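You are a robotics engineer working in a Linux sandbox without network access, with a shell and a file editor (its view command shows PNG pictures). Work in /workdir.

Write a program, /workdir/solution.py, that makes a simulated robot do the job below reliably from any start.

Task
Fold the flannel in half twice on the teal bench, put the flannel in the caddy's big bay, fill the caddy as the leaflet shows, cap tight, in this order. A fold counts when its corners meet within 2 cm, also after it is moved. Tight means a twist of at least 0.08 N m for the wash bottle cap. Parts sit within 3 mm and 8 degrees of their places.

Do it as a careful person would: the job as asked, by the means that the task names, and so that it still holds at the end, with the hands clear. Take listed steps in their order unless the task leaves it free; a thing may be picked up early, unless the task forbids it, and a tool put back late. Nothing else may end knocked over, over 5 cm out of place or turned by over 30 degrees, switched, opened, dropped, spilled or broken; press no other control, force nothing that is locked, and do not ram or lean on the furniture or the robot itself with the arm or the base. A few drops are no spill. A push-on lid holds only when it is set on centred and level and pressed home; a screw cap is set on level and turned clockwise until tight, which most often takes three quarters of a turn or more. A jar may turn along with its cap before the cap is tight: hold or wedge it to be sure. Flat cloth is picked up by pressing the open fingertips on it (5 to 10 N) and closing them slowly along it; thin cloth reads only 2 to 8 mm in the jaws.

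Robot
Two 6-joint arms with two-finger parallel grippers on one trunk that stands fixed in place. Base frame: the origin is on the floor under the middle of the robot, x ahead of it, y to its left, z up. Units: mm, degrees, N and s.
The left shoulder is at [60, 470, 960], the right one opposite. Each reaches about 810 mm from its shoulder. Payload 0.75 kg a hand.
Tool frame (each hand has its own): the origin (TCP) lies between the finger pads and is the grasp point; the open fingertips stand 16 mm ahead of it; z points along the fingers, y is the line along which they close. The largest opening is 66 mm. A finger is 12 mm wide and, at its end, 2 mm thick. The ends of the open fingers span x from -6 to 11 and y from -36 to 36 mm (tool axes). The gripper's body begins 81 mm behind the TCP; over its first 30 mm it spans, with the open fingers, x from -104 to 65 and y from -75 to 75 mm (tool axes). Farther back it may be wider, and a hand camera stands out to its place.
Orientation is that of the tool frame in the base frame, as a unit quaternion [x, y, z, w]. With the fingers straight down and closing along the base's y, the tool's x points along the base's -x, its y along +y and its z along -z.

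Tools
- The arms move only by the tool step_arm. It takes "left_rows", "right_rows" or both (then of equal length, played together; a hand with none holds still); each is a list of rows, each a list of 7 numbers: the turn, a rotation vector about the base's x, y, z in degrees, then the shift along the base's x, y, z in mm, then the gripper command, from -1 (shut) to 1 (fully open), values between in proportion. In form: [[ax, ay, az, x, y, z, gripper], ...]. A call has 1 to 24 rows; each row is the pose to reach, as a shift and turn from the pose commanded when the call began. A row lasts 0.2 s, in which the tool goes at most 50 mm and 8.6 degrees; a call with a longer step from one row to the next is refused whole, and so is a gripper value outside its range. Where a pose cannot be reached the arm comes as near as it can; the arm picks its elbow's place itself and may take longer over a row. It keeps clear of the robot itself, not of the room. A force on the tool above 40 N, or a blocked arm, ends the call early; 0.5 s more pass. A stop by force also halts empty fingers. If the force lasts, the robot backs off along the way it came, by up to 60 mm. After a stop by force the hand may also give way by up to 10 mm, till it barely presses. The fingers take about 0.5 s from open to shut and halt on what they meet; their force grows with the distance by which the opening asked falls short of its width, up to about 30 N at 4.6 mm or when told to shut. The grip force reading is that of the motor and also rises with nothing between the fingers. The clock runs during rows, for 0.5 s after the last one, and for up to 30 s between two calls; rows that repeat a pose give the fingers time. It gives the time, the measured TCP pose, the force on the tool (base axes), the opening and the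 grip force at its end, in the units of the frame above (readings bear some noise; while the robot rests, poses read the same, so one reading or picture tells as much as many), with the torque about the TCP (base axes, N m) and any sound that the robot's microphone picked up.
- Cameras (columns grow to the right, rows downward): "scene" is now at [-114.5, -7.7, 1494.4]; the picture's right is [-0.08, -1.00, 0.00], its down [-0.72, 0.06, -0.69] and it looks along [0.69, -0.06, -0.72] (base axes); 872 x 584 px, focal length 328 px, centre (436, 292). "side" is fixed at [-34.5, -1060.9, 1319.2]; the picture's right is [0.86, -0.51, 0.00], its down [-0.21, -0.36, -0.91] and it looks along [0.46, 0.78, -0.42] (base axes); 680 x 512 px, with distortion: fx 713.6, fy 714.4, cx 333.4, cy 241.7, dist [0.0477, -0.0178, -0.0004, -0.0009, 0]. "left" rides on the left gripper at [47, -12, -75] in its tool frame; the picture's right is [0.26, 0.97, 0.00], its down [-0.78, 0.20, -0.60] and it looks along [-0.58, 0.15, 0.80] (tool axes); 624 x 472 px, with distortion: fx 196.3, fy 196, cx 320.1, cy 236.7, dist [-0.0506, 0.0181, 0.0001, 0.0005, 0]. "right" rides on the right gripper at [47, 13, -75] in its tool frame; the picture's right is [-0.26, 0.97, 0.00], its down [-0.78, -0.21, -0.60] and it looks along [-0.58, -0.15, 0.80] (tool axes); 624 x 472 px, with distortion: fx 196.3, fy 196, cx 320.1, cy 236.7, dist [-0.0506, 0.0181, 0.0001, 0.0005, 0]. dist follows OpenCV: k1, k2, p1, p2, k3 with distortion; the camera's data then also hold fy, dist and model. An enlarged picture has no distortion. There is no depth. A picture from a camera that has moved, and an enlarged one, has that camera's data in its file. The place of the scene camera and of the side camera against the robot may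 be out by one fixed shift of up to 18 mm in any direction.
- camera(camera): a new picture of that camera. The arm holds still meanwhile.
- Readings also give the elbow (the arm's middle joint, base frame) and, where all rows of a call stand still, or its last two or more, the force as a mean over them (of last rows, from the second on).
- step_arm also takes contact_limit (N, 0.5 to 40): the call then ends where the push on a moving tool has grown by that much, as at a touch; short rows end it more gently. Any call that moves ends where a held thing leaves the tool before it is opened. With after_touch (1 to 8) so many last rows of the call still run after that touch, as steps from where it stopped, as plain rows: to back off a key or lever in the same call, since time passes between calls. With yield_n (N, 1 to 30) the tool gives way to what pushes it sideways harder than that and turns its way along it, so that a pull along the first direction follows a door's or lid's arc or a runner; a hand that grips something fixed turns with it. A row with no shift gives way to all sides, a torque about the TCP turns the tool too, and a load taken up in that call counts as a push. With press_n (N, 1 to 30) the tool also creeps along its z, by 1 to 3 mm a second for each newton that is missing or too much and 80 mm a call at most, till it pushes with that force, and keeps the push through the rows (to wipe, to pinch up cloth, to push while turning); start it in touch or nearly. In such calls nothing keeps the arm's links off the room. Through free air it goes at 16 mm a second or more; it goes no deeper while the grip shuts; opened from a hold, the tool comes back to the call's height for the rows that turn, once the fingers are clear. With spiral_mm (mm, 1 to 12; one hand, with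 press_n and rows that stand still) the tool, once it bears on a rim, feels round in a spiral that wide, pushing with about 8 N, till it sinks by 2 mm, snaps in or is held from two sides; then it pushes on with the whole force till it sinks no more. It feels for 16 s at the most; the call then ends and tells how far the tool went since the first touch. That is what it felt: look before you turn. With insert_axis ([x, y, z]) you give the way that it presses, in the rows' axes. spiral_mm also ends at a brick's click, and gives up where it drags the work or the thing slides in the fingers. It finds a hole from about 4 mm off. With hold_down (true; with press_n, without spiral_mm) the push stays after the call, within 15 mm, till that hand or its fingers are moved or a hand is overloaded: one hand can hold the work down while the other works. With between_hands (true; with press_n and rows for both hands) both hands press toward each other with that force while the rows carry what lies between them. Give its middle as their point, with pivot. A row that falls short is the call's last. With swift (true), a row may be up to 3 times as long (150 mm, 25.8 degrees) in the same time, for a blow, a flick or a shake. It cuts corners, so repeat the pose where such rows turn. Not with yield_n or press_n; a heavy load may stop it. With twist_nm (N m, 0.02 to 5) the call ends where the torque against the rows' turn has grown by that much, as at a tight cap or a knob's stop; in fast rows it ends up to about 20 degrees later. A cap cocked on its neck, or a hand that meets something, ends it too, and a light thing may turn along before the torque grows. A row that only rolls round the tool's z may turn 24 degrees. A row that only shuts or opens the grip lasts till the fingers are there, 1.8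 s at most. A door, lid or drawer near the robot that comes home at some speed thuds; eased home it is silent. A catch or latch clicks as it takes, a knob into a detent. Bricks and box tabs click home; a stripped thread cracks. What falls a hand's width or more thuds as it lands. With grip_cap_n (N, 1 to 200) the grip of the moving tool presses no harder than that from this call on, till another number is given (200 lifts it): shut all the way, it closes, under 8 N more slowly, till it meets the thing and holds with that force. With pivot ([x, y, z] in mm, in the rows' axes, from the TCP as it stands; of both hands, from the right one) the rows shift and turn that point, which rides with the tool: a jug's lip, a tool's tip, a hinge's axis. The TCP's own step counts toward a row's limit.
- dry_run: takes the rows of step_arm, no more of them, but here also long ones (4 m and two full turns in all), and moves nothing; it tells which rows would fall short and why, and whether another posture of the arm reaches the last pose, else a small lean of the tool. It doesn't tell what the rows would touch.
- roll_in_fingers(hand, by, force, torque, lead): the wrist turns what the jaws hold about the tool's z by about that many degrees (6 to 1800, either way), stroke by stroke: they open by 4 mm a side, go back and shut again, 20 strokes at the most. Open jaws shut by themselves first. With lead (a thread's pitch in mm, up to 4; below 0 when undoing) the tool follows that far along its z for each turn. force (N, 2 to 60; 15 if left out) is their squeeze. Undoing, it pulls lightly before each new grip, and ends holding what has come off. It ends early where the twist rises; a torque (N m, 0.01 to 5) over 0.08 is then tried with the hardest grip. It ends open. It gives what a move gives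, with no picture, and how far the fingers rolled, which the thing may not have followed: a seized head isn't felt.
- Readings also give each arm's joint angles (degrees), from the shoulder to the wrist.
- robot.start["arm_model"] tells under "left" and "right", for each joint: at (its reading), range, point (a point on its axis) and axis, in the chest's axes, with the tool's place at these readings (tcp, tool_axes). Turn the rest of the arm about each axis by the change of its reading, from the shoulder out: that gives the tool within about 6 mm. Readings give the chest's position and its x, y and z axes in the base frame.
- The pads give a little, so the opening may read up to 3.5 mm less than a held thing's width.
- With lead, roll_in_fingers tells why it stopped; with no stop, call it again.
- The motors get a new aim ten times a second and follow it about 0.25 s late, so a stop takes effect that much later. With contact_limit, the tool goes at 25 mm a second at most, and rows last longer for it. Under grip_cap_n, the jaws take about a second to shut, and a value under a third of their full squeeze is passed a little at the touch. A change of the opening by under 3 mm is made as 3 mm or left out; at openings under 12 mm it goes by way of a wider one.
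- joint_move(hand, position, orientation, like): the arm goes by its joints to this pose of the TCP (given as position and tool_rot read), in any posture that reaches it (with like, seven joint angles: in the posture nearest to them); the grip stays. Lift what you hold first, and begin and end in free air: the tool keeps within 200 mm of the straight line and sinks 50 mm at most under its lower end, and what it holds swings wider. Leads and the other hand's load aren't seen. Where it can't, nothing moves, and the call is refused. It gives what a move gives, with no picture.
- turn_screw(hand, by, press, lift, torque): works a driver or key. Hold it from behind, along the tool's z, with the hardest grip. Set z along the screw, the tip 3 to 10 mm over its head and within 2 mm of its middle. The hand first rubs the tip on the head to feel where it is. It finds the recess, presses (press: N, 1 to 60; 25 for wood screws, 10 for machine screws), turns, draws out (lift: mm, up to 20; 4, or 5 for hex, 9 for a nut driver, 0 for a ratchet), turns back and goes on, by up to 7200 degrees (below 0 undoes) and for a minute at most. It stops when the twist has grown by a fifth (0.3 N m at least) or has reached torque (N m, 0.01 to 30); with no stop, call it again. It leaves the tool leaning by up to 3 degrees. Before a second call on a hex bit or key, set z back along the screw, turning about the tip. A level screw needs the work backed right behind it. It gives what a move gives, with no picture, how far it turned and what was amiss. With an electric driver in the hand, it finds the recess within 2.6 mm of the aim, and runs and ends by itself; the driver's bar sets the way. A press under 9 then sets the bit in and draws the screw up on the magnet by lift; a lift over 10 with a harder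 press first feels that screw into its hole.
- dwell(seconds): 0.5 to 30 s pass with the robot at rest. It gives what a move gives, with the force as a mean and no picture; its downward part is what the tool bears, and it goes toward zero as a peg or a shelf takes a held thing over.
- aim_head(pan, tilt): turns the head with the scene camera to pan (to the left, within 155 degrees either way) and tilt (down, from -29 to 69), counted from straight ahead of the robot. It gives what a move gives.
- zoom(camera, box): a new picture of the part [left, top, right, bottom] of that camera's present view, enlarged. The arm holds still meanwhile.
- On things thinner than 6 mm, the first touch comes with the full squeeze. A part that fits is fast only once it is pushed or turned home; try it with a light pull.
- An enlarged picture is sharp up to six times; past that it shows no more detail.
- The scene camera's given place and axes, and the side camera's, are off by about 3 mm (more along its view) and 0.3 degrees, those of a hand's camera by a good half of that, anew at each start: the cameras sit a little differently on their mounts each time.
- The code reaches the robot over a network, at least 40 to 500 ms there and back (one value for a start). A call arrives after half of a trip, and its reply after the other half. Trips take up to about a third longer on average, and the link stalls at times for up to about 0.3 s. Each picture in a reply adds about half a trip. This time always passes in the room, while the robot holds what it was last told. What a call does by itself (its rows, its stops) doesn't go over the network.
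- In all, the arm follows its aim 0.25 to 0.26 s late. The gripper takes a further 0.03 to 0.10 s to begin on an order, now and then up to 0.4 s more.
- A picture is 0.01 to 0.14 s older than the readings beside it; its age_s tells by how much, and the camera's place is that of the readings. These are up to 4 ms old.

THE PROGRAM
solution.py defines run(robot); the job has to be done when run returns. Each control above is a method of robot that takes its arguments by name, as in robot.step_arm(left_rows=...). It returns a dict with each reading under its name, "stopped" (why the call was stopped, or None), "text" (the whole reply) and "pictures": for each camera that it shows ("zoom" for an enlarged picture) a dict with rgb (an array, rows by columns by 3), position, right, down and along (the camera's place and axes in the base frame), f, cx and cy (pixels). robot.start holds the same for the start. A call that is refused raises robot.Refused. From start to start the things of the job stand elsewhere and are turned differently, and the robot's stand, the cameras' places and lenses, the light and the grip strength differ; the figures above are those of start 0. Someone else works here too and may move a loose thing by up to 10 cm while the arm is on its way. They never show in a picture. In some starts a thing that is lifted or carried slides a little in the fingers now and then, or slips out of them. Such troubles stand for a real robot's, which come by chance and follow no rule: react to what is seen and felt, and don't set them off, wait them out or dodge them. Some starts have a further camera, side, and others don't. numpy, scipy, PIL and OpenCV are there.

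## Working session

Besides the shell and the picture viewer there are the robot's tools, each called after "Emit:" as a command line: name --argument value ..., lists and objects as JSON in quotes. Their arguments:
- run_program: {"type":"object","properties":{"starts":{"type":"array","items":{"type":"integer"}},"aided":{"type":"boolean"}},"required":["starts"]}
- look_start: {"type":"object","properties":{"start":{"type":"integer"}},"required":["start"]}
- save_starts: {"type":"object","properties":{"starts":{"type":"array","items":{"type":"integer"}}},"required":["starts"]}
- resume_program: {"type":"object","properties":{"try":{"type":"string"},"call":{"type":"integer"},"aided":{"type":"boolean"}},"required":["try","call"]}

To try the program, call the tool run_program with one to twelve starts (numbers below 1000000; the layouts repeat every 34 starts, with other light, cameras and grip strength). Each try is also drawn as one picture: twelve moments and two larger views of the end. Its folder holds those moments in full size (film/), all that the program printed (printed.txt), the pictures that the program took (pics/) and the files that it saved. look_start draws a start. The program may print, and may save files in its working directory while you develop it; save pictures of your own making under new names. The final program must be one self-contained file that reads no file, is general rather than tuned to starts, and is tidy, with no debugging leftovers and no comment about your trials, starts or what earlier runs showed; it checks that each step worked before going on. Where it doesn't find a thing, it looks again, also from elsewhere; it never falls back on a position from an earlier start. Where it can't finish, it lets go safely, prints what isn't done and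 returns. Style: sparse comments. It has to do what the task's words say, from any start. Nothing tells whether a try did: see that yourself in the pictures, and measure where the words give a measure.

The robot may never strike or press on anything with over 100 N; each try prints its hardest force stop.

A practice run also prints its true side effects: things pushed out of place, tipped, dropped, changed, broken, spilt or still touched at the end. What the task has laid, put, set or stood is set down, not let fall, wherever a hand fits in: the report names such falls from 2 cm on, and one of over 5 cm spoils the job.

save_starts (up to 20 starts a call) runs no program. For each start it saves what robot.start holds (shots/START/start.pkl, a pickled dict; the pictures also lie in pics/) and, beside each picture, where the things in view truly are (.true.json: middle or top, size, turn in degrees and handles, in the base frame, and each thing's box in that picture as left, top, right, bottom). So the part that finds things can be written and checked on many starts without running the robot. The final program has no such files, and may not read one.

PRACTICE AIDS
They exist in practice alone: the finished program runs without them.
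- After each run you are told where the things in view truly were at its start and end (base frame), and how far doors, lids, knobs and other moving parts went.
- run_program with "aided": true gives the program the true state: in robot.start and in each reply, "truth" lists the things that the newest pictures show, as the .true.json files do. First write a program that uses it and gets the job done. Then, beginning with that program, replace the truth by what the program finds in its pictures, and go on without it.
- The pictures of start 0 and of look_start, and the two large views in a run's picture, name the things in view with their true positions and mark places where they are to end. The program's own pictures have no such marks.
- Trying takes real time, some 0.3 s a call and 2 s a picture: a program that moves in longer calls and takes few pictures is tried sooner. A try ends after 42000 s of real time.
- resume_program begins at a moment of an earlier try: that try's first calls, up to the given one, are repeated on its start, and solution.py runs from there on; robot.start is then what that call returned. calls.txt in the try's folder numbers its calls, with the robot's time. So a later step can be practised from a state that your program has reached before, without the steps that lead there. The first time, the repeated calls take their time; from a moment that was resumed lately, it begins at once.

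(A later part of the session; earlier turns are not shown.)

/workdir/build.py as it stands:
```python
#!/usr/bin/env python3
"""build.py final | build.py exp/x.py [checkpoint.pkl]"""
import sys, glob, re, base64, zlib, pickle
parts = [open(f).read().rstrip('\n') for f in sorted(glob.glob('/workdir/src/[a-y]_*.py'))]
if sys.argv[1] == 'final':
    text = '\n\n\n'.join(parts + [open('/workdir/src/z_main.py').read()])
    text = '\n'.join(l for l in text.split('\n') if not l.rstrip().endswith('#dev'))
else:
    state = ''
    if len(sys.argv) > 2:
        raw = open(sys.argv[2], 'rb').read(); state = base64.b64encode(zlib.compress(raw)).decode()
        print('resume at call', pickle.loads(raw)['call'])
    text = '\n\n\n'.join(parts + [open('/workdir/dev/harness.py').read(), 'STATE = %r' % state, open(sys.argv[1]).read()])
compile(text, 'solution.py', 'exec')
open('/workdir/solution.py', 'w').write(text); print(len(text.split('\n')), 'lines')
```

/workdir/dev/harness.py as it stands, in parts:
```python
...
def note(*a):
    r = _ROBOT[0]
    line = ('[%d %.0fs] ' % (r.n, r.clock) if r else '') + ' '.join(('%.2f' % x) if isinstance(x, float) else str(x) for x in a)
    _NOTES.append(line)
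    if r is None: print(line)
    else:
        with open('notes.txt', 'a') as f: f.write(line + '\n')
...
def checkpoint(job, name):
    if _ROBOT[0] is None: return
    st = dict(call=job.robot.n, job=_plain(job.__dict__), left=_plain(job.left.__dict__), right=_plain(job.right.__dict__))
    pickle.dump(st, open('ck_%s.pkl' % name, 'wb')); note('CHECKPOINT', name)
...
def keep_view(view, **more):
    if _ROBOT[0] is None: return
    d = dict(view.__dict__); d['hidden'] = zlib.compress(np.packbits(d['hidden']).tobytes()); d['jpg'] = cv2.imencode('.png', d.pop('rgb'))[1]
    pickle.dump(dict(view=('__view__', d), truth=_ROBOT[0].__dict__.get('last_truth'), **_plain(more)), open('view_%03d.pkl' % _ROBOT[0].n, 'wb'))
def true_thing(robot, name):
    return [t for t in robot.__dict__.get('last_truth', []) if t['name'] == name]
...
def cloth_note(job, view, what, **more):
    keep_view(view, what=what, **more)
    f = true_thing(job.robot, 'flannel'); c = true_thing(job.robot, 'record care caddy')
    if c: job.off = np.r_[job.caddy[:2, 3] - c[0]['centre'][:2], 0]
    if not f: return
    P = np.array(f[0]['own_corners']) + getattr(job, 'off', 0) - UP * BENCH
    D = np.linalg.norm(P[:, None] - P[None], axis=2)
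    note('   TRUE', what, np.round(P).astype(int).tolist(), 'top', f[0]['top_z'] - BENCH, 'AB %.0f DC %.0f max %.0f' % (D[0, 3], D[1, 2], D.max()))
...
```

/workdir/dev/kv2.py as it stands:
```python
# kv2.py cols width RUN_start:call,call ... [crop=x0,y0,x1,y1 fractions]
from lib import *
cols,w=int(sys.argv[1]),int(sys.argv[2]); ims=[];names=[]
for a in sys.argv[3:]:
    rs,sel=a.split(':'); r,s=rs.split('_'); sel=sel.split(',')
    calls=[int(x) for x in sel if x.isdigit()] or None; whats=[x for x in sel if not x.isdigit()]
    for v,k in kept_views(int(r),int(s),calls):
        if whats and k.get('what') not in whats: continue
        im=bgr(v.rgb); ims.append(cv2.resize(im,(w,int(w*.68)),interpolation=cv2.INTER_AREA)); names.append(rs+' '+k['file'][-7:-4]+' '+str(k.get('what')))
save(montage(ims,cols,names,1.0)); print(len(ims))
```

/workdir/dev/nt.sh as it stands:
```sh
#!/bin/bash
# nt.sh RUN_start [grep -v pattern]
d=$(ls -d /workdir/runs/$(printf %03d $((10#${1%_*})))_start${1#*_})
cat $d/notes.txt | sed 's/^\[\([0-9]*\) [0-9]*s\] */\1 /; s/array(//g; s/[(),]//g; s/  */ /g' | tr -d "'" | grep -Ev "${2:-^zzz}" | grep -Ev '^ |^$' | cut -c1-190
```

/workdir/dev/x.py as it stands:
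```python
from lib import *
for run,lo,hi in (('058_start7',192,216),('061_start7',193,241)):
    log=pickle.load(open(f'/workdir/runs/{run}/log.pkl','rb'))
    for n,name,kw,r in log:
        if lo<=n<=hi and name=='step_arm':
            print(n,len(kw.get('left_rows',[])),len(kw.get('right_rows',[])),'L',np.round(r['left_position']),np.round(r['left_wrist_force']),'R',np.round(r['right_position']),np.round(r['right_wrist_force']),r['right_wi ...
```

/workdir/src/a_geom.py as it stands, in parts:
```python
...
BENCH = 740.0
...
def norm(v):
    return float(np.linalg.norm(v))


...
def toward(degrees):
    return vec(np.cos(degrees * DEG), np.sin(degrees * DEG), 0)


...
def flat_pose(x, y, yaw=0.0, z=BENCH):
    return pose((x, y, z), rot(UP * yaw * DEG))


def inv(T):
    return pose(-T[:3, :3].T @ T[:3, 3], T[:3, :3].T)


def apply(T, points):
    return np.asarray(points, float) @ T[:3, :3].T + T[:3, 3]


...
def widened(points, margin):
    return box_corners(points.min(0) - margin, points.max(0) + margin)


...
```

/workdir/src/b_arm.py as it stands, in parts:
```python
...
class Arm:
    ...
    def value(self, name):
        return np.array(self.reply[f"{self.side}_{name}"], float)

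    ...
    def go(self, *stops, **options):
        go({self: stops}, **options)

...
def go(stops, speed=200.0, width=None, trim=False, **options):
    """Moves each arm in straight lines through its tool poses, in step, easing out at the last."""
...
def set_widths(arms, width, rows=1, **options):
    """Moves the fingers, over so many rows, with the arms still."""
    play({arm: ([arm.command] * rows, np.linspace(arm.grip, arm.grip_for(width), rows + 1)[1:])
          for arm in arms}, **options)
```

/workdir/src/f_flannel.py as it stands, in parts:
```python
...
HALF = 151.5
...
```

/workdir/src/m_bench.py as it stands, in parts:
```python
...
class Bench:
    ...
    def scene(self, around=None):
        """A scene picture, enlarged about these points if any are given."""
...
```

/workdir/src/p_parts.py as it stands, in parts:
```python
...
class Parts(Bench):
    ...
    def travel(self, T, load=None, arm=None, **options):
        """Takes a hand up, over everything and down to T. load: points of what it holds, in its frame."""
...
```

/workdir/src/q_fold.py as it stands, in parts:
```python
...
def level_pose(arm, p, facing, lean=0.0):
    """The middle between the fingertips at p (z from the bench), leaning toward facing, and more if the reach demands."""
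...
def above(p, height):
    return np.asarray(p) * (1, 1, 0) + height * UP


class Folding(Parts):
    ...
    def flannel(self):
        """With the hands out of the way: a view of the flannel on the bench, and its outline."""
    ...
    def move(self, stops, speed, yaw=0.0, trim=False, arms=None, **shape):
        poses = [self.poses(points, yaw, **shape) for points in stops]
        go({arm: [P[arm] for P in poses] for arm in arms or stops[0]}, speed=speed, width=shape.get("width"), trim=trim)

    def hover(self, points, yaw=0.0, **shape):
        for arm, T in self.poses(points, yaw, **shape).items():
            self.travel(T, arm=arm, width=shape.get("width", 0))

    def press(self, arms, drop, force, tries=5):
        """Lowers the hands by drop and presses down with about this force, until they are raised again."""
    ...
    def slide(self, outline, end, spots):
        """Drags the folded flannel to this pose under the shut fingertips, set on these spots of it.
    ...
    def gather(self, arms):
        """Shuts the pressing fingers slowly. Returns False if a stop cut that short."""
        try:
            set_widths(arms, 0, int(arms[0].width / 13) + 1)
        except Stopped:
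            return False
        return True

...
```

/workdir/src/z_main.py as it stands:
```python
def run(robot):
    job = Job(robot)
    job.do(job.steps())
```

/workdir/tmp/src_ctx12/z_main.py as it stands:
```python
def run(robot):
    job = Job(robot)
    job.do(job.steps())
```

Emit:
resume_program --try "104_start62" --call 31 --aided true

```text
start 62: the program ran to its end; ended at 139 s after 33 calls; force stops 0; side effects: none; picture: runs/105_start62/film.png
truly, at the start (base frame, mm): flannel middle [492.0, 115.0, 741.0], its own corners [[315.0, 249.0, 741.0], [357.0, -50.0, 741.0], [658.0, -15.0, 741.0], [617.0, 285.0, 743.0]], 100% lying open; teal bench top [620.0, -20.0, 740.0], turned -90.0 degrees; caddy's big bay top [551.0, -170.0, 748.0], turned -90.0 degrees; velvet record brush middle [347.0, -338.0, 758.0], turned -91.0 degrees; record wash bottle middle [290.0, -314.0, 780.0], turned -92.0 degrees; record weight middle [469.0, -522.0, 758.0], turned 115.0 degrees; spindle adapter middle [569.0, -467.0, 749.0], turned 72.0 degrees; spindle adapter middle [639.0, -420.0, 749.0], turned 13.0 degrees; stylus brush middle [495.0, -317.0, 760.0], turned 131.0 degrees; wash bottle cap middle [448.0, -422.0, 749.0], turned 84.0 degrees; brush stand middle [595.0, -335.0, 749.0], turned 180.0 degrees; record care caddy middle [485.0, -170.0, 761.0], turned -90.0 degrees
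truly, at the end (base frame, mm): flannel middle [421.0, 104.0, 742.0], its own corners [[501.0, 256.0, 741.0], [484.0, -46.0, 741.0], [485.0, -49.0, 743.0], [496.0, 253.0, 744.0]], 53% lying open; teal bench top [620.0, -20.0, 740.0], turned -90.0 degrees; caddy's big bay top [551.0, -170.0, 748.0], turned -90.0 degrees; velvet record brush middle [347.0, -338.0, 758.0], turned -91.0 degrees; record wash bottle middle [290.0, -314.0, 780.0], turned -92.0 degrees; record weight middle [469.0, -522.0, 758.0], turned 115.0 degrees; spindle adapter middle [569.0, -467.0, 749.0], turned 72.0 degrees; spindle adapter middle [639.0, -420.0, 749.0], turned 13.0 degrees; stylus brush middle [495.0, -317.0, 760.0], turned 131.0 degrees; wash bottle cap middle [448.0, -422.0, 749.0], turned 84.0 degrees; brush stand middle [595.0, -335.0, 749.0], turned 180.0 degrees; record care caddy middle [485.0, -170.0, 761.0], turned -90.0 degrees
```

```bash
cd /workdir/dev; ./nt.sh 105_62 | cut -c1-200; python3 kv2.py 3 520 105_62:pinched,lifted,half,laid,flannel
```

```text
32 outline [[317.0 246.0] [359.0 -50.0] [658.0 -13.0] [617.0 283.0]] [314.75 307.37] 7.51
32 TRUE flannel [[318 248 1] [360 -51 1] [661 -16 1] [620 284 3]] top 4.00 AB 304 DC 303 max 433
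36 press [left 0.5 push 5.0 f 3.9 [1.2 0.1] right -0.7 push 5.0 f 3.2 [-0.1 -0.3]]
37 press [left 0.3 push 6.8 f 6.4 [-1.2 2.8] right -0.9 push 6.8 f 6.2 [-6.2 -7.9]]
44 outline [[296.0 266.0] [282.0 -31.0] [582.0 -52.0] [598.0 248.0]] [313.57 307.13] -3.29
44 TRUE flannel [[297 268 1] [284 -33 1] [587 -53 1] [600 249 3]] top 4.00 AB 304 DC 304 max 433
44 CHECKPOINT placed
48 press [left 0.2 push 6.0 f 5.3 [-0.4 0.3] right -0.8 push 6.0 f 5.5 [-6.8 -9.4]]
48 tips [left [0.25 1.64 1.29] 9.742904220902403 np.float64-0.22592171682881187 right [-0.01 -3.21 0.25] 9.403990425007407 np.float640.24695870712625023]
49 shut True 2.40 2.40
50 TRUE pinched [[317 270 1] [301 -32 1] [568 -50 1] [579 252 3]] top 16.00 AB 263 DC 268 max 407
52 TRUE lifted [[449 258 21] [430 -42 29] [433 -45 28] [455 254 29]] top 179.00 AB 11 DC 4 max 304
55 TRUE half [[526 253 1] [507 -45 1] [513 -50 3] [525 252 4]] top 63.00 AB 3 DC 8 max 303
57 TRUE laid [[504 255 1] [487 -47 1] [488 -49 3] [498 252 4]] top 22.00 AB 7 DC 3 max 304
64 outline [[356.0 252.0] [338.0 -43.0] [484.0 -49.0] [498.0 252.0]] [154.62 307.29] -2.46
64 TRUE flannel [[504 255 1] [487 -47 1] [488 -50 3] [499 252 4]] top 16.00 AB 7 DC 4 max 305
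64 CHECKPOINT fold1
64 END wall 140.09 cpu 2.04
7
```

View /workdir/tmp/a.png

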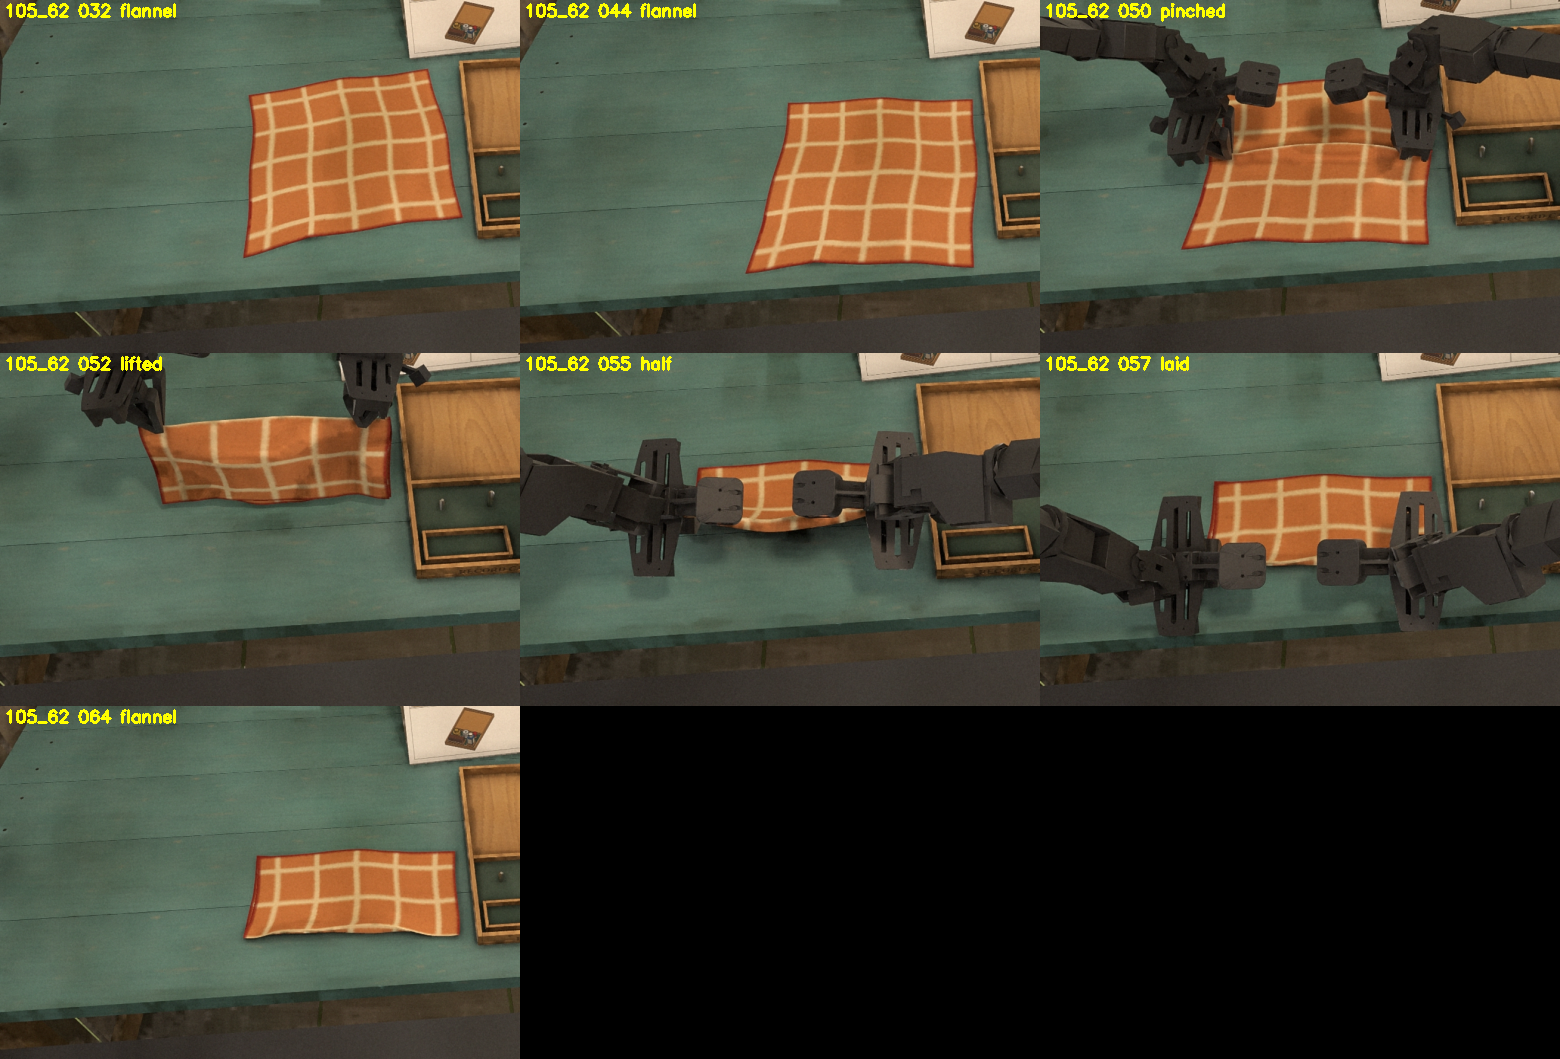

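```bash
cd /workdir; cat > exp/m2.py <<'EOF'
def experiment(job):
    view, outline = job.flannel()
    arm = job.left
    for y, inset, width, force, rows in ((100, 30, 66, 12, 8), (0, 30, 66, 22, 12), (-95, 30, 44, 15, 12)):
        p = apply(outline.T, (outline.half[0] - inset, y, 0))
        at = lambda h: level_pose(arm, above(p, h), outline.yaw, 8)
        job.travel(at(40), arm=arm, width=width)
        arm.go(at(12), speed=60, trim=True)
        job.press([arm], 10, force)
        try:
            set_widths([arm], 0, rows)
        except Stopped:
            pass
        note('TEST', y, inset, width, force, 'width', arm.width, arm.value('wrist_force'))
        cloth_note(job, job.scene(widened(outline.corners, 40)), 'pinched')
        set_widths([arm], width, 4)
        arm.go(at(50), speed=60)
    job.flannel()
EOF
./build.py exp/m2.py runs/105_start62/ck_fold1.pkl
```

```text
resume at call 64
2342 lines
```

Emit:
resume_program --try "105_start62" --call 64 --aided true

```text
start 62: the program ran to its end; ended at 196 s after 30 calls; force stops 0; side effects: none; picture: runs/106_start62/film.png
truly, at the start (base frame, mm): flannel middle [492.0, 115.0, 741.0], its own corners [[315.0, 249.0, 741.0], [357.0, -50.0, 741.0], [658.0, -15.0, 741.0], [617.0, 285.0, 743.0]], 100% lying open; teal bench top [620.0, -20.0, 740.0], turned -90.0 degrees; caddy's big bay top [551.0, -170.0, 748.0], turned -90.0 degrees; velvet record brush middle [347.0, -338.0, 758.0], turned -91.0 degrees; record wash bottle middle [290.0, -314.0, 780.0], turned -92.0 degrees; record weight middle [469.0, -522.0, 758.0], turned 115.0 degrees; spindle adapter middle [569.0, -467.0, 749.0], turned 72.0 degrees; spindle adapter middle [639.0, -420.0, 749.0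], turned 13.0 degrees; stylus brush middle [495.0, -317.0, 760.0], turned 131.0 degrees; wash bottle cap middle [448.0, -422.0, 749.0], turned 84.0 degrees; brush stand middle [595.0, -335.0, 749.0], turned 180.0 degrees; record care caddy middle [485.0, -170.0, 761.0], turned -90.0 degrees
truly, at the end (base frame, mm): flannel middle [429.0, 89.0, 744.0], its own corners [[508.0, 226.0, 741.0], [496.0, -45.0, 741.0], [511.0, -34.0, 746.0], [501.0, 222.0, 747.0]], 48% lying open; teal bench top [620.0, -20.0, 740.0], turned -90.0 degrees; caddy's big bay top [551.0, -170.0, 748.0], turned -90.0 degrees; velvet record brush middle [347.0, -338.0, 758.0], turned -91.0 degrees; record wash bottle middle [290.0, -314.0, 780.0], turned -92.0 degrees; record weight middle [469.0, -522.0, 758.0], turned 115.0 degrees; spindle adapter middle [569.0, -467.0, 749.0], turned 72.0 degrees; spindle adapter middle [639.0, -420.0, 749.0], turned 13.0 degrees; stylus brush middle [495.0, -317.0, 760.0], turned 131.0 degrees; wash bottle cap middle [448.0, -422.0, 749.0], turned 84.0 degrees; brush stand middle [595.0, -335.0, 749.0], turned 180.0 degrees; record care caddy middle [485.0, -170.0, 761.0], turned -90.0 degrees
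```

```bash
cd /workdir/dev; ./nt.sh 106_62 | cut -c1-200; python3 kv2.py 2 780 106_62:pinched,94
```

```text
65 outline [[356.0 252.0] [338.0 -43.0] [484.0 -49.0] [498.0 252.0]] [154.62 307.23] -2.46
65 TRUE flannel [[504 255 1] [487 -47 1] [488 -50 3] [499 252 4]] top 16.00 AB 7 DC 4 max 305
68 press [left 1.1 push 12.0 f 9.0 [-2. 0.9]]
69 press [left 0.9 push 15.0 f 13.2 [ 1.2 -0.6]]
70 TEST 100 30 66 12 width 5.60 [-3.2 3.3 14.7]
71 TRUE pinched [[505 231 1] [498 -25 1] [512 -15 1] [497 222 2]] top 31.00 AB 12 DC 17 max 256
76 press [left 0.4 push 22.0 f 11.9 [-4.9 6.2]]
77 press [left 0.2 push 32.1 f 16.6 [-4.4 4.7]]
78 press [left 0.1 push 37.5 f 18.7 [-3.9 3.9]]
79 TEST 0 30 66 22 width 7.20 [ 2.2 -1. 22. ]
80 TRUE pinched [[518 226 1] [508 -20 2] [526 -1 1] [513 216 6]] top 27.00 AB 12 DC 26 max 246
85 press [left 0.6 push 15.0 f 9.1 [-6.9 8.9]]
86 press [left 0.3 push 20.9 f 11.9 [-4.3 7.2]]
87 press [left 0.2 push 24.0 f 13.0 [ 3.5 -3.9]]
88 TEST -95 30 44 15 width 2.40 [ 0.8 -1.4 16.7]
89 TRUE pinched [[510 225 1] [499 -32 1] [508 -27 16] [503 221 7]] top 26.00 AB 10 DC 18 max 257
94 outline [[358.0 228.0] [371.0 -59.0] [513.0 -34.0] [503.0 223.0]] [164. 290.] 2.96
94 TRUE flannel [[511 225 1] [499 -46 1] [514 -35 6] [504 221 7]] top 20.00 AB 10 DC 19 max 271
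94 END wall 145.55 cpu 1.37Traceback (most recent call last):
  File "/workdir/dev/kv2.py", line 10, in <module>
    save(montage(ims,cols,names,1.0)); print(len(ims))
         ~~~~~~~^^^^^^^^^^^^^^^^^^^^
  File "/workdir/tools_m.py", line 3, in montage
    h=max(i.shape[0] for i in ims); w=max(i.shape[1] for i in ims)
ValueError: max() iterable argument is empty
```

```bash
cd /workdir/dev; python3 kv2.py 2 780 106_62:71,80,89,94
```

```text
4
```

View /workdir/tmp/a.png

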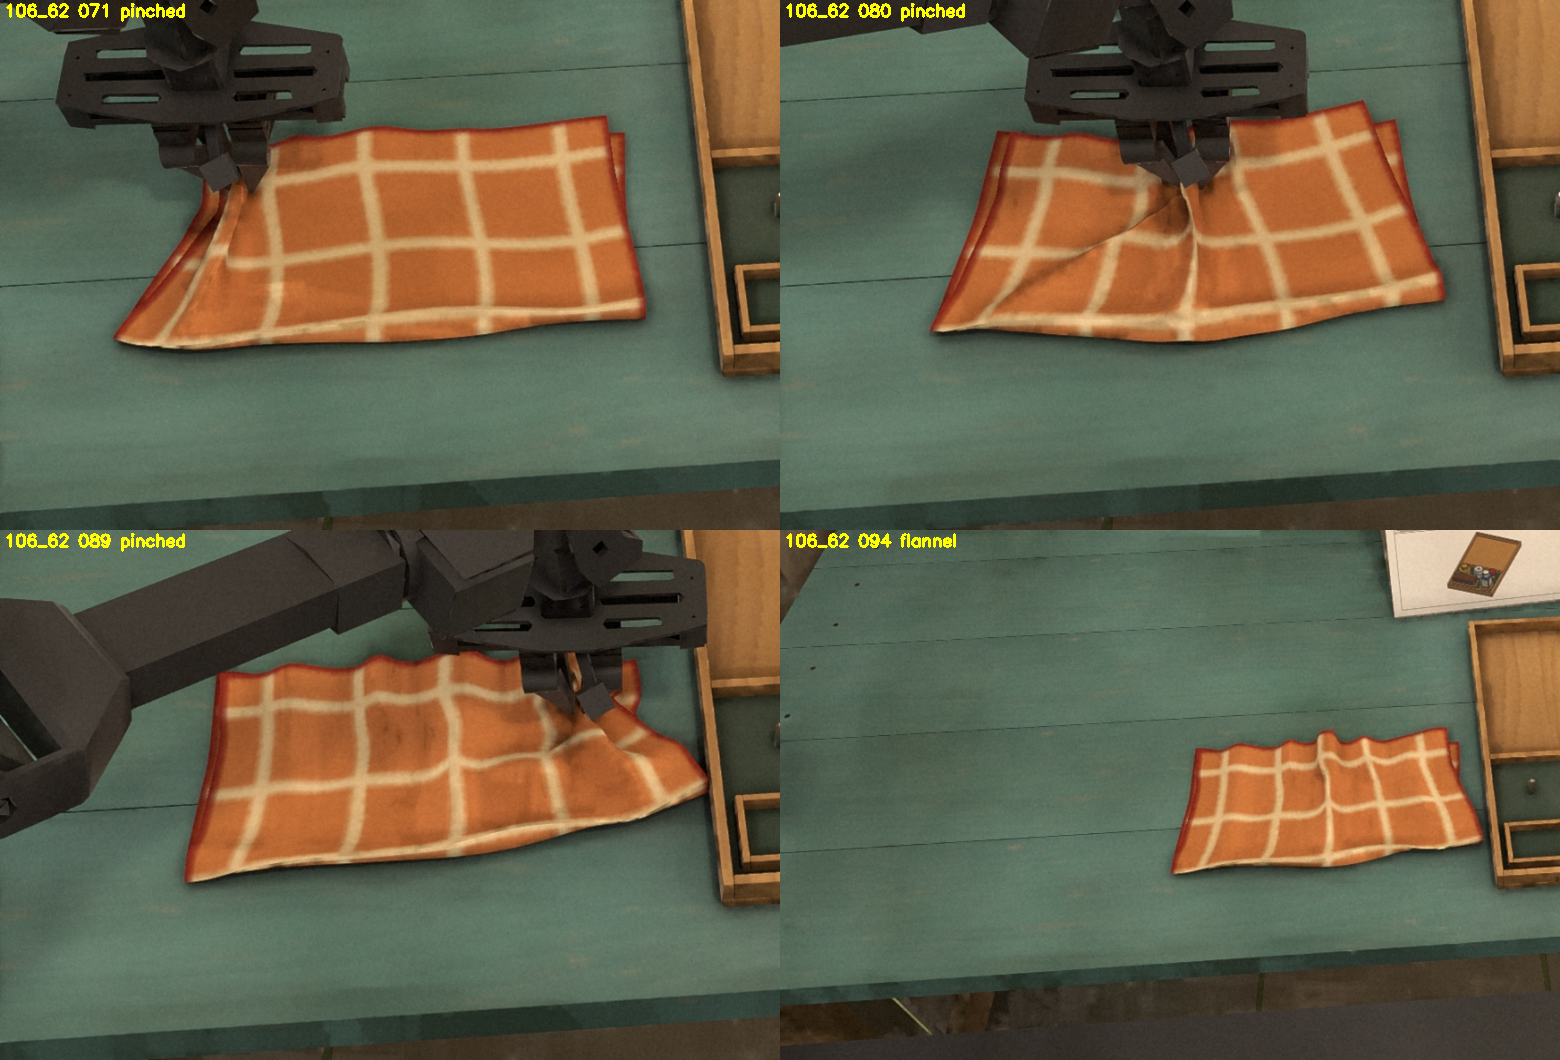

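```bash
cd /workdir; cat > exp/m3.py <<'EOF'
def experiment(job):
    view, outline = job.flannel()
    x, y = job.caddy[:2, 3]
    if outline.half[0] < outline.half[1]:
        spots = apply(flat_pose(0, 0, 90, 0), [(110, 52, 0), (-130, -55, 0)])
        job.slide(outline, flat_pose(x - 50, y + 143 + HALF / 2, -94), dict(zip(job.hands, spots)))
        view, outline = job.flannel()
        checkpoint(job, 'turned')
    L, R = job.hands
    yaw, c = outline.yaw, outline.corners
    ahead = toward(yaw)
    mids = {L: (c[0] + c[3]) / 2 + 10 * toward(yaw - 90), R: (c[1] + c[2]) / 2 + 26 * toward(yaw + 90)}
    width = 42
    look = lambda what: cloth_note(job, job.scene(widened(outline.corners, 40)), what)
    at = lambda h: {arm: above(m - ahead * width / 2, h) for arm, m in mids.items()}
    job.hover(at(45), yaw, width=width)
    job.move([at(16)], 60, yaw, True, [L], width=width)
    job.press([L], 15, 7)
    note('shut', job.gather([L]), L.width)
    look('pinched')
    job.move([{a: above(m, 22) for a, m in mids.items()}], 60, yaw, False, [L])
    look('pinched')
    job.move([at(12)], 60, yaw, True, [R], width=width)
    job.press([R], 11, 7)
    note('shut', job.gather([R]), R.width)
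    look('pinched')
    job.move([{a: above(m, h) for a, m in mids.items()} for h in (60, 160)], 80, yaw)
    look('lifted')
    at = lambda dx, h: {a: above(m + toward(0) * dx, h) for a, m in mids.items()}
    job.move([at(90, 155)], 80, yaw, dip=20)
    job.move([at(70, 120), at(20, 90), at(-40, 45)], 70, yaw, dip=30)
    job.move([at(-80, 8)], 70, yaw, dip=35)
    look('laid')
    set_widths(job.hands, 20, 2)
    job.move([at(-110, 20), at(-110, 60)], 60, yaw, dip=35, width=20)
    job.flannel()
    checkpoint(job, 'fold2')
EOF
./build.py exp/m3.py runs/105_start62/ck_fold1.pkl
```

```text
resume at call 64
2361 lines
```

Emit:
resume_program --try "105_start62" --call 64 --aided true

```text
start 62: the program ran to its end; ended at 225 s after 41 calls; force stops 0; side effects: none; picture: runs/107_start62/film.png
truly, at the start (base frame, mm): flannel middle [492.0, 115.0, 741.0], its own corners [[315.0, 249.0, 741.0], [357.0, -50.0, 741.0], [658.0, -15.0, 741.0], [617.0, 285.0, 743.0]], 100% lying open; teal bench top [620.0, -20.0, 740.0], turned -90.0 degrees; caddy's big bay top [551.0, -170.0, 748.0], turned -90.0 degrees; velvet record brush middle [347.0, -338.0, 758.0], turned -91.0 degrees; record wash bottle middle [290.0, -314.0, 780.0], turned -92.0 degrees; record weight middle [469.0, -522.0, 758.0], turned 115.0 degrees; spindle adapter middle [569.0, -467.0, 749.0], turned 72.0 degrees; spindle adapter middle [639.0, -420.0, 749.0], turned 13.0 degrees; stylus brush middle [495.0, -317.0, 760.0], turned 131.0 degrees; wash bottle cap middle [448.0, -422.0, 749.0], turned 84.0 degrees; brush stand middle [595.0, -335.0, 749.0], turned 180.0 degrees; record care caddy middle [485.0, -170.0, 761.0], turned -90.0 degrees
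truly, at the end (base frame, mm): flannel middle [433.0, 15.0, 752.0], its own corners [[583.0, -22.0, 741.0], [288.0, -27.0, 747.0], [490.0, -17.0, 743.0], [490.0, -26.0, 745.0]], 28% lying open; teal bench top [620.0, -20.0, 740.0], turned -90.0 degrees; caddy's big bay top [551.0, -170.0, 748.0], turned -90.0 degrees; velvet record brush middle [347.0, -338.0, 758.0], turned -91.0 degrees; record wash bottle middle [290.0, -314.0, 780.0], turned -92.0 degrees; record weight middle [469.0, -522.0, 758.0], turned 115.0 degrees; spindle adapter middle [569.0, -467.0, 749.0], turned 72.0 degrees; spindle adapter middle [639.0, -420.0, 749.0], turned 13.0 degrees; stylus brush middle [495.0, -317.0, 760.0], turned 131.0 degrees; wash bottle cap middle [448.0, -422.0, 749.0], turned 84.0 degrees; record care caddy middle [485.0, -170.0, 761.0], turned -90.0 degrees; brush stand middle [595.0, -335.0, 749.0], turned 180.0 degrees
^^^^^^^^
  File "solution.py", line 552, in play
    raise Stopped(stop)
<run_path>.Stopped: left hand out of reach, approached as far as the arm can
```

```bash
cd /workdir/dev; ./nt.sh 107_62 | cut -c1-200; python3 kv2.py 3 520 107_62:pinched,lifted,half,laid,flannel
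```

```text
65 outline [[356.0 252.0] [338.0 -43.0] [484.0 -49.0] [498.0 252.0]] [154.62 307.23] -2.46
65 TRUE flannel [[504 255 1] [487 -47 1] [488 -50 3] [499 252 4]] top 16.00 AB 7 DC 4 max 305
69 press [left 1.2 push 5.0 f 2.7 [-0.1 0.9] right 0.5 push 5.0 f 2.7 [-7.5 -9.7]]
70 press [left 1.1 push 7.3 f 4.7 [1. 0.3] right 0.7 push 7.3 f 3.3 [-0.4 -0.1]]
71 press [right 0.5 push 9.0 f 4.2 [-6.6 -6.8]]
73 slid [left [-9.7 7.4 7.6] right [-2.7 -8.2 7. ]]
79 outline [[288.0 119.0] [294.0 -29.0] [595.0 -20.0] [580.0 126.0]] [306.18 158.64] 2.39
79 TRUE flannel [[601 -23 1] [298 -28 1] [296 -29 3] [597 -18 4]] top 16.00 AB 7 DC 3 max 305
79 CHECKPOINT turned
83 press [left -1.1 push 7.0 f 3.8 [-4.4 2.3]]
84 press [left -1.2 push 10.2 f 4.2 [-4.3 3.1]]
85 press [left -1.2 push 13.0 f 7.0 [-2.7 2.4]]
86 shut True 0.00
87 TRUE pinched [[601 -23 1] [298 -27 1] [295 -28 3] [597 -18 4]] top 15.00 AB 7 DC 4 max 306
89 TRUE pinched [[601 -23 1] [298 -27 1] [295 -28 3] [597 -18 4]] top 15.00 AB 7 DC 4 max 306
91 press [right -0.1 push 7.0 f 4.7 [-6.4 -7.7]]
92 press [right 0.1 push 9.3 f 4.5 [0.4 0.8]]
93 press [right -0.0 push 11.8 f 6.6 [-2.2 -3.5]]
94 shut True 2.00
95 TRUE pinched [[595 -28 1] [306 -31 2] [318 -42 2] [576 -33 3]] top 19.00 AB 20 DC 16 max 289
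97 TRUE lifted [[595 -27 1] [302 -30 2] [447 -25 27] [452 -30 27]] top 176.00 AB 145 DC 147 max 293
101 TRUE laid [[588 -24 1] [298 -26 9] [498 -14 6] [498 -23 8]] top 54.00 AB 90 DC 200 max 290
105 STOPPED left hand out of reach approached as far as the arm can
105 Traceback most recent call last:
<run_path>.Stopped: left hand out of reach approached as far as the arm can
105 END wall 176.00 cpu 2.70
7
```

View /workdir/tmp/a.png

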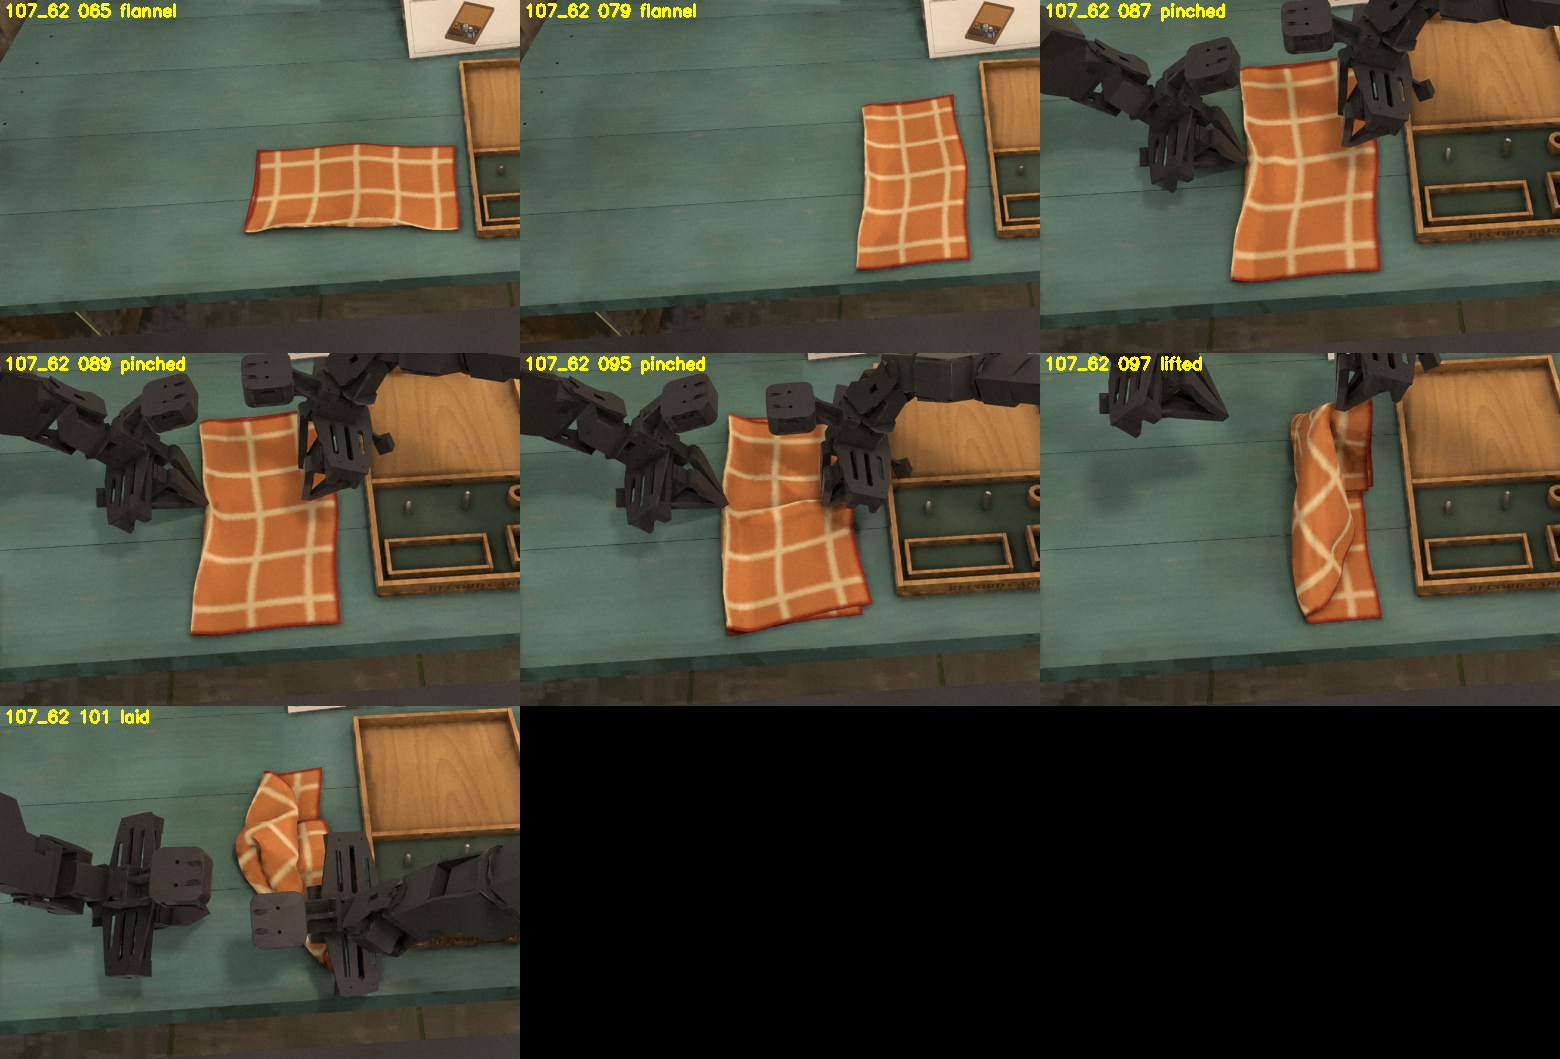

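```bash
cd /workdir; cat > exp/m3.py <<'EOF'
def experiment(job):
    view, outline = job.flannel()
    L, R = job.hands
    yaw, c = outline.yaw, outline.corners
    ahead = toward(yaw)
    local = apply(inv(outline.T), outline.points)
    across = local[np.abs(local[:, 0]) < 22, 1]
    mids = {L: apply(outline.T, (0, across.max() - 20, 0)), R: apply(outline.T, (0, across.min() + 28, 0))}
    note('mids', mids[L], mids[R])
    width = 42
    look = lambda what: cloth_note(job, job.scene(widened(outline.corners, 40)), what)
    at = lambda h: {arm: above(m - ahead * width / 2, h) for arm, m in mids.items()}
    job.hover(at(45), yaw, width=width)
    job.move([at(20)], 60, yaw, True, [L], width=width)
    job.press([L], 19, 7)
    note('shut', job.gather([L]), L.width)
    look('pinched')
    job.move([{a: above(m, 25) for a, m in mids.items()}], 60, yaw, False, [L])
    look('pinched')
    job.move([at(12)], 60, yaw, True, [R], width=width)
    job.press([R], 11, 7)
    note('shut', job.gather([R]), R.width)
    look('pinched')
    job.move([{a: above(m, h) for a, m in mids.items()} for h in (60, 160)], 80, yaw)
    look('lifted')
    at = lambda dx, h: {a: above(m + toward(0) * dx, h) for a, m in mids.items()}
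    job.move([at(100, 155)], 80, yaw, dip=10)
    job.move([at(85, 120), at(40, 90), at(-20, 45)], 70, yaw, dip=15)
    job.move([at(-60, 10)], 70, yaw, dip=20)
    look('laid')
    set_widths(job.hands, 20, 2)
    job.move([at(-75, 25), at(-60, 70)], 60, yaw, dip=15, width=20)
    job.flannel()
    checkpoint(job, 'fold2')
EOF
./build.py exp/m3.py runs/107_start62/ck_turned.pkl
```

```text
resume at call 79
2358 lines
```

Emit:
resume_program --try "107_start62" --call 79 --aided true

```text
start 62: the program ran to its end; ended at 248 s after 30 calls; force stops 0; side effects: none; picture: runs/108_start62/film.png
truly, at the start (base frame, mm): flannel middle [492.0, 115.0, 741.0], its own corners [[315.0, 249.0, 741.0], [357.0, -50.0, 741.0], [658.0, -15.0, 741.0], [617.0, 285.0, 743.0]], 100% lying open; teal bench top [620.0, -20.0, 740.0], turned -90.0 degrees; caddy's big bay top [551.0, -170.0, 748.0], turned -90.0 degrees; velvet record brush middle [347.0, -338.0, 758.0], turned -91.0 degrees; record wash bottle middle [290.0, -314.0, 780.0], turned -92.0 degrees; record weight middle [469.0, -522.0, 758.0], turned 115.0 degrees; spindle adapter middle [569.0, -467.0, 749.0], turned 72.0 degrees; spindle adapter middle [639.0, -420.0, 749.0], turned 13.0 degrees; stylus brush middle [495.0, -317.0, 760.0], turned 131.0 degrees; wash bottle cap middle [448.0, -422.0, 749.0], turned 84.0 degrees; brush stand middle [595.0, -335.0, 749.0], turned 180.0 degrees; record care caddy middle [485.0, -170.0, 761.0], turned -90.0 degrees
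truly, at the end (base frame, mm): flannel middle [448.0, 82.0, 750.0], its own corners [[528.0, 78.0, 741.0], [453.0, 113.0, 741.0], [509.0, -14.0, 741.0], [515.0, -11.0, 744.0]], 31% lying open; teal bench top [620.0, -20.0, 740.0], turned -90.0 degrees; caddy's big bay top [551.0, -170.0, 748.0], turned -90.0 degrees; velvet record brush middle [347.0, -338.0, 758.0], turned -91.0 degrees; record wash bottle middle [290.0, -314.0, 780.0], turned -92.0 degrees; record weight middle [469.0, -522.0, 758.0], turned 115.0 degrees; spindle adapter middle [569.0, -467.0, 749.0], turned 72.0 degrees; spindle adapter middle [639.0, -420.0, 749.0], turned 13.0 degrees; stylus brush middle [495.0, -317.0, 760.0], turned 131.0 degrees; wash bottle cap middle [448.0, -422.0, 749.0], turned 84.0 degrees; brush stand middle [595.0, -335.0, 749.0], turned 180.0 degrees; record care caddy middle [485.0, -170.0, 761.0], turned -90.0 degrees
```

```bash
cd /workdir/dev; ./nt.sh 108_62 | cut -c1-200; python3 kv2.py 3 520 108_62:pinched,lifted,half,laid,flannel
```

```text
80 outline [[288.0 119.0] [294.0 -29.0] [595.0 -20.0] [580.0 126.0]] [305.85 159.17] 2.39
80 TRUE flannel [[601 -23 1] [298 -28 1] [296 -29 3] [597 -18 4]] top 16.00 AB 7 DC 3 max 305
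80 mids [437.4 91.84 740. ] [441.55 -7.52 740. ]
84 press [left 0.4 push 7.0 f 4.6 [-4.9 3.2]]
85 press [left 0.4 push 9.4 f 6.3 [-6.9 3.3]]
86 shut True 3.20
87 TRUE pinched [[602 -11 1] [299 -15 1] [298 -16 3] [597 -6 4]] top 21.00 AB 8 DC 2 max 304
89 TRUE pinched [[601 -6 1] [300 -11 1] [299 -11 3] [596 -1 4]] top 40.00 AB 8 DC 2 max 302
91 press [right -0.2 push 7.0 f 4.3 [-7. -7.4]]
92 press [right -0.1 push 9.7 f 4.3 [-0.1 -0.5]]
93 press [right -0.2 push 12.4 f 5.6 [-3. -2.9]]
94 press [right -0.2 push 13.8 f 6.8 [-3.8 -5.3]]
95 shut True 2.80
96 TRUE pinched [[601 -1 1] [313 -18 1] [312 -19 3] [579 -12 2]] top 41.00 AB 25 DC 2 max 290
98 TRUE lifted [[510 89 1] [390 86 1] [418 -22 29] [449 -11 28]] top 176.00 AB 120 DC 115 max 147
102 TRUE laid [[531 76 1] [458 112 1] [512 -16 1] [517 -12 5]] top 45.00 AB 89 DC 139 max 139
109 outline [[377.0 121.0] [376.0 -30.0] [515.0 -10.0] [527.0 176.0]] [168.1 199.68] 5.66
109 TRUE flannel [[531 77 1] [456 112 1] [512 -15 1] [518 -12 4]] top 39.00 AB 90 DC 139 max 139
109 CHECKPOINT fold2
109 END wall 208.49 cpu 1.71
7
```

View /workdir/tmp/a.png

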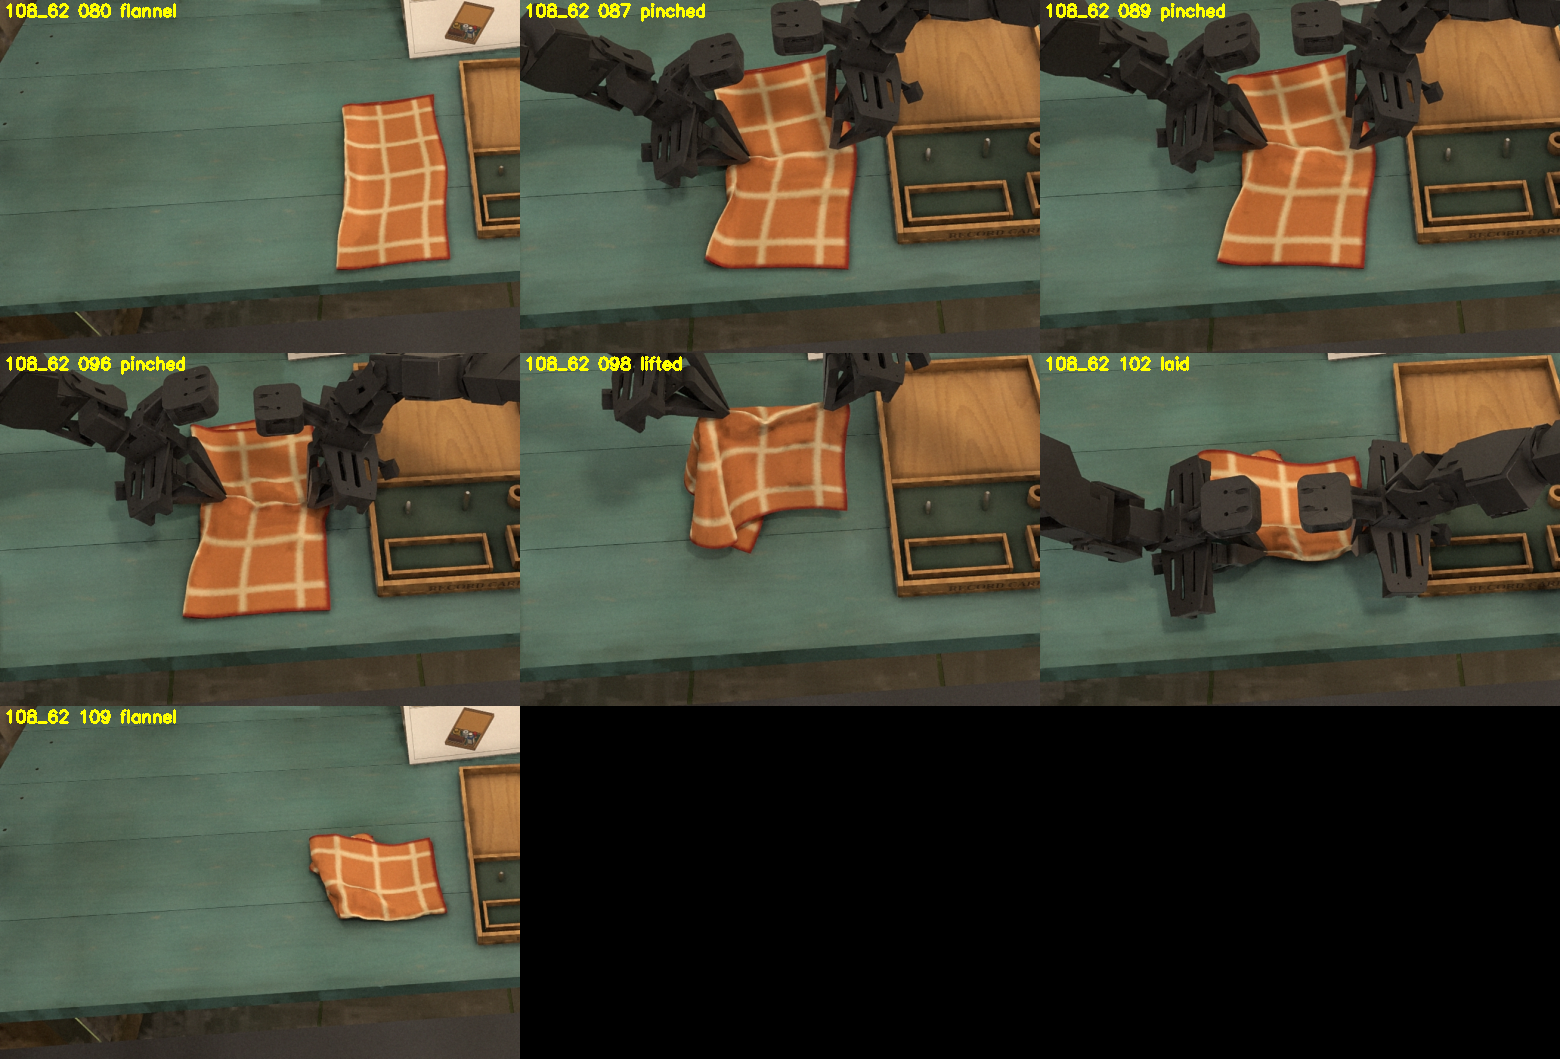

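```bash
cd /workdir
cat > exp/m4.py <<'EOF'
WIDTH, FORCE, STEPS = 66, 12, (54, 42, 30, 16, 0)
def layers(job, view, what):
    keep_view(view, what=what)
    A, D, C, B = np.array(true_thing(job.robot, 'flannel')[0]['own_corners'])
    note('  LAYERS', what, 'bottom %.0f top %.0f' % (norm(A - D), norm(B - C)), 'A-B', A - B, 'D-C', D - C, 'top', true_thing(job.robot, 'flannel')[0]['top_z'] - BENCH, 'w', job.left.width, job.right.width, job.left.value('wrist_force')[2], job.right.value('wrist_force')[2])

def experiment(job):
    view, outline = job.flannel()
    L, R = job.hands
    yaw, c = outline.yaw, outline.corners
    ahead = toward(yaw)
    local = apply(inv(outline.T), outline.points)
    across = local[np.abs(local[:, 0]) < 22, 1]
    mids = {L: apply(outline.T, (0, across.max() - 24, 0)), R: apply(outline.T, (0, across.min() + 24, 0))}
    width = WIDTH
    look = lambda what: cloth_note(job, job.scene(widened(outline.corners, 40)), what)
    at = lambda h: {arm: above(m - ahead * width / 2, h) for arm, m in mids.items()}
    job.hover(at(45), yaw, width=width)
    job.move([at(18)], 60, yaw, True, width=width)
    job.press(job.hands, 17, FORCE)
    for w in STEPS:
        try:
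            set_widths(job.hands, w, 2)
        except Stopped:
            pass
        layers(job, job.scene(widened(np.array(list(mids.values())), 60)), 'pinched')
    job.move([{a: above(m, h) for a, m in mids.items()} for h in (60, 160)], 80, yaw)
    look('lifted')
    at = lambda dx, h: {a: above(m + toward(0) * dx, h) for a, m in mids.items()}
    job.move([at(100, 155)], 80, yaw, dip=10)
    job.move([at(85, 120), at(40, 90), at(-20, 45)], 70, yaw, dip=15)
    job.move([at(-60, 10)], 70, yaw, dip=20)
    set_widths(job.hands, 20, 2)
    job.move([at(-75, 25), at(-60, 70)], 60, yaw, dip=15, width=20)
    job.flannel()
    checkpoint(job, 'fold2')
EOF
./build.py exp/m4.py runs/107_start62/ck_turned.pkl
```

```text
resume at call 79
2360 lines
```

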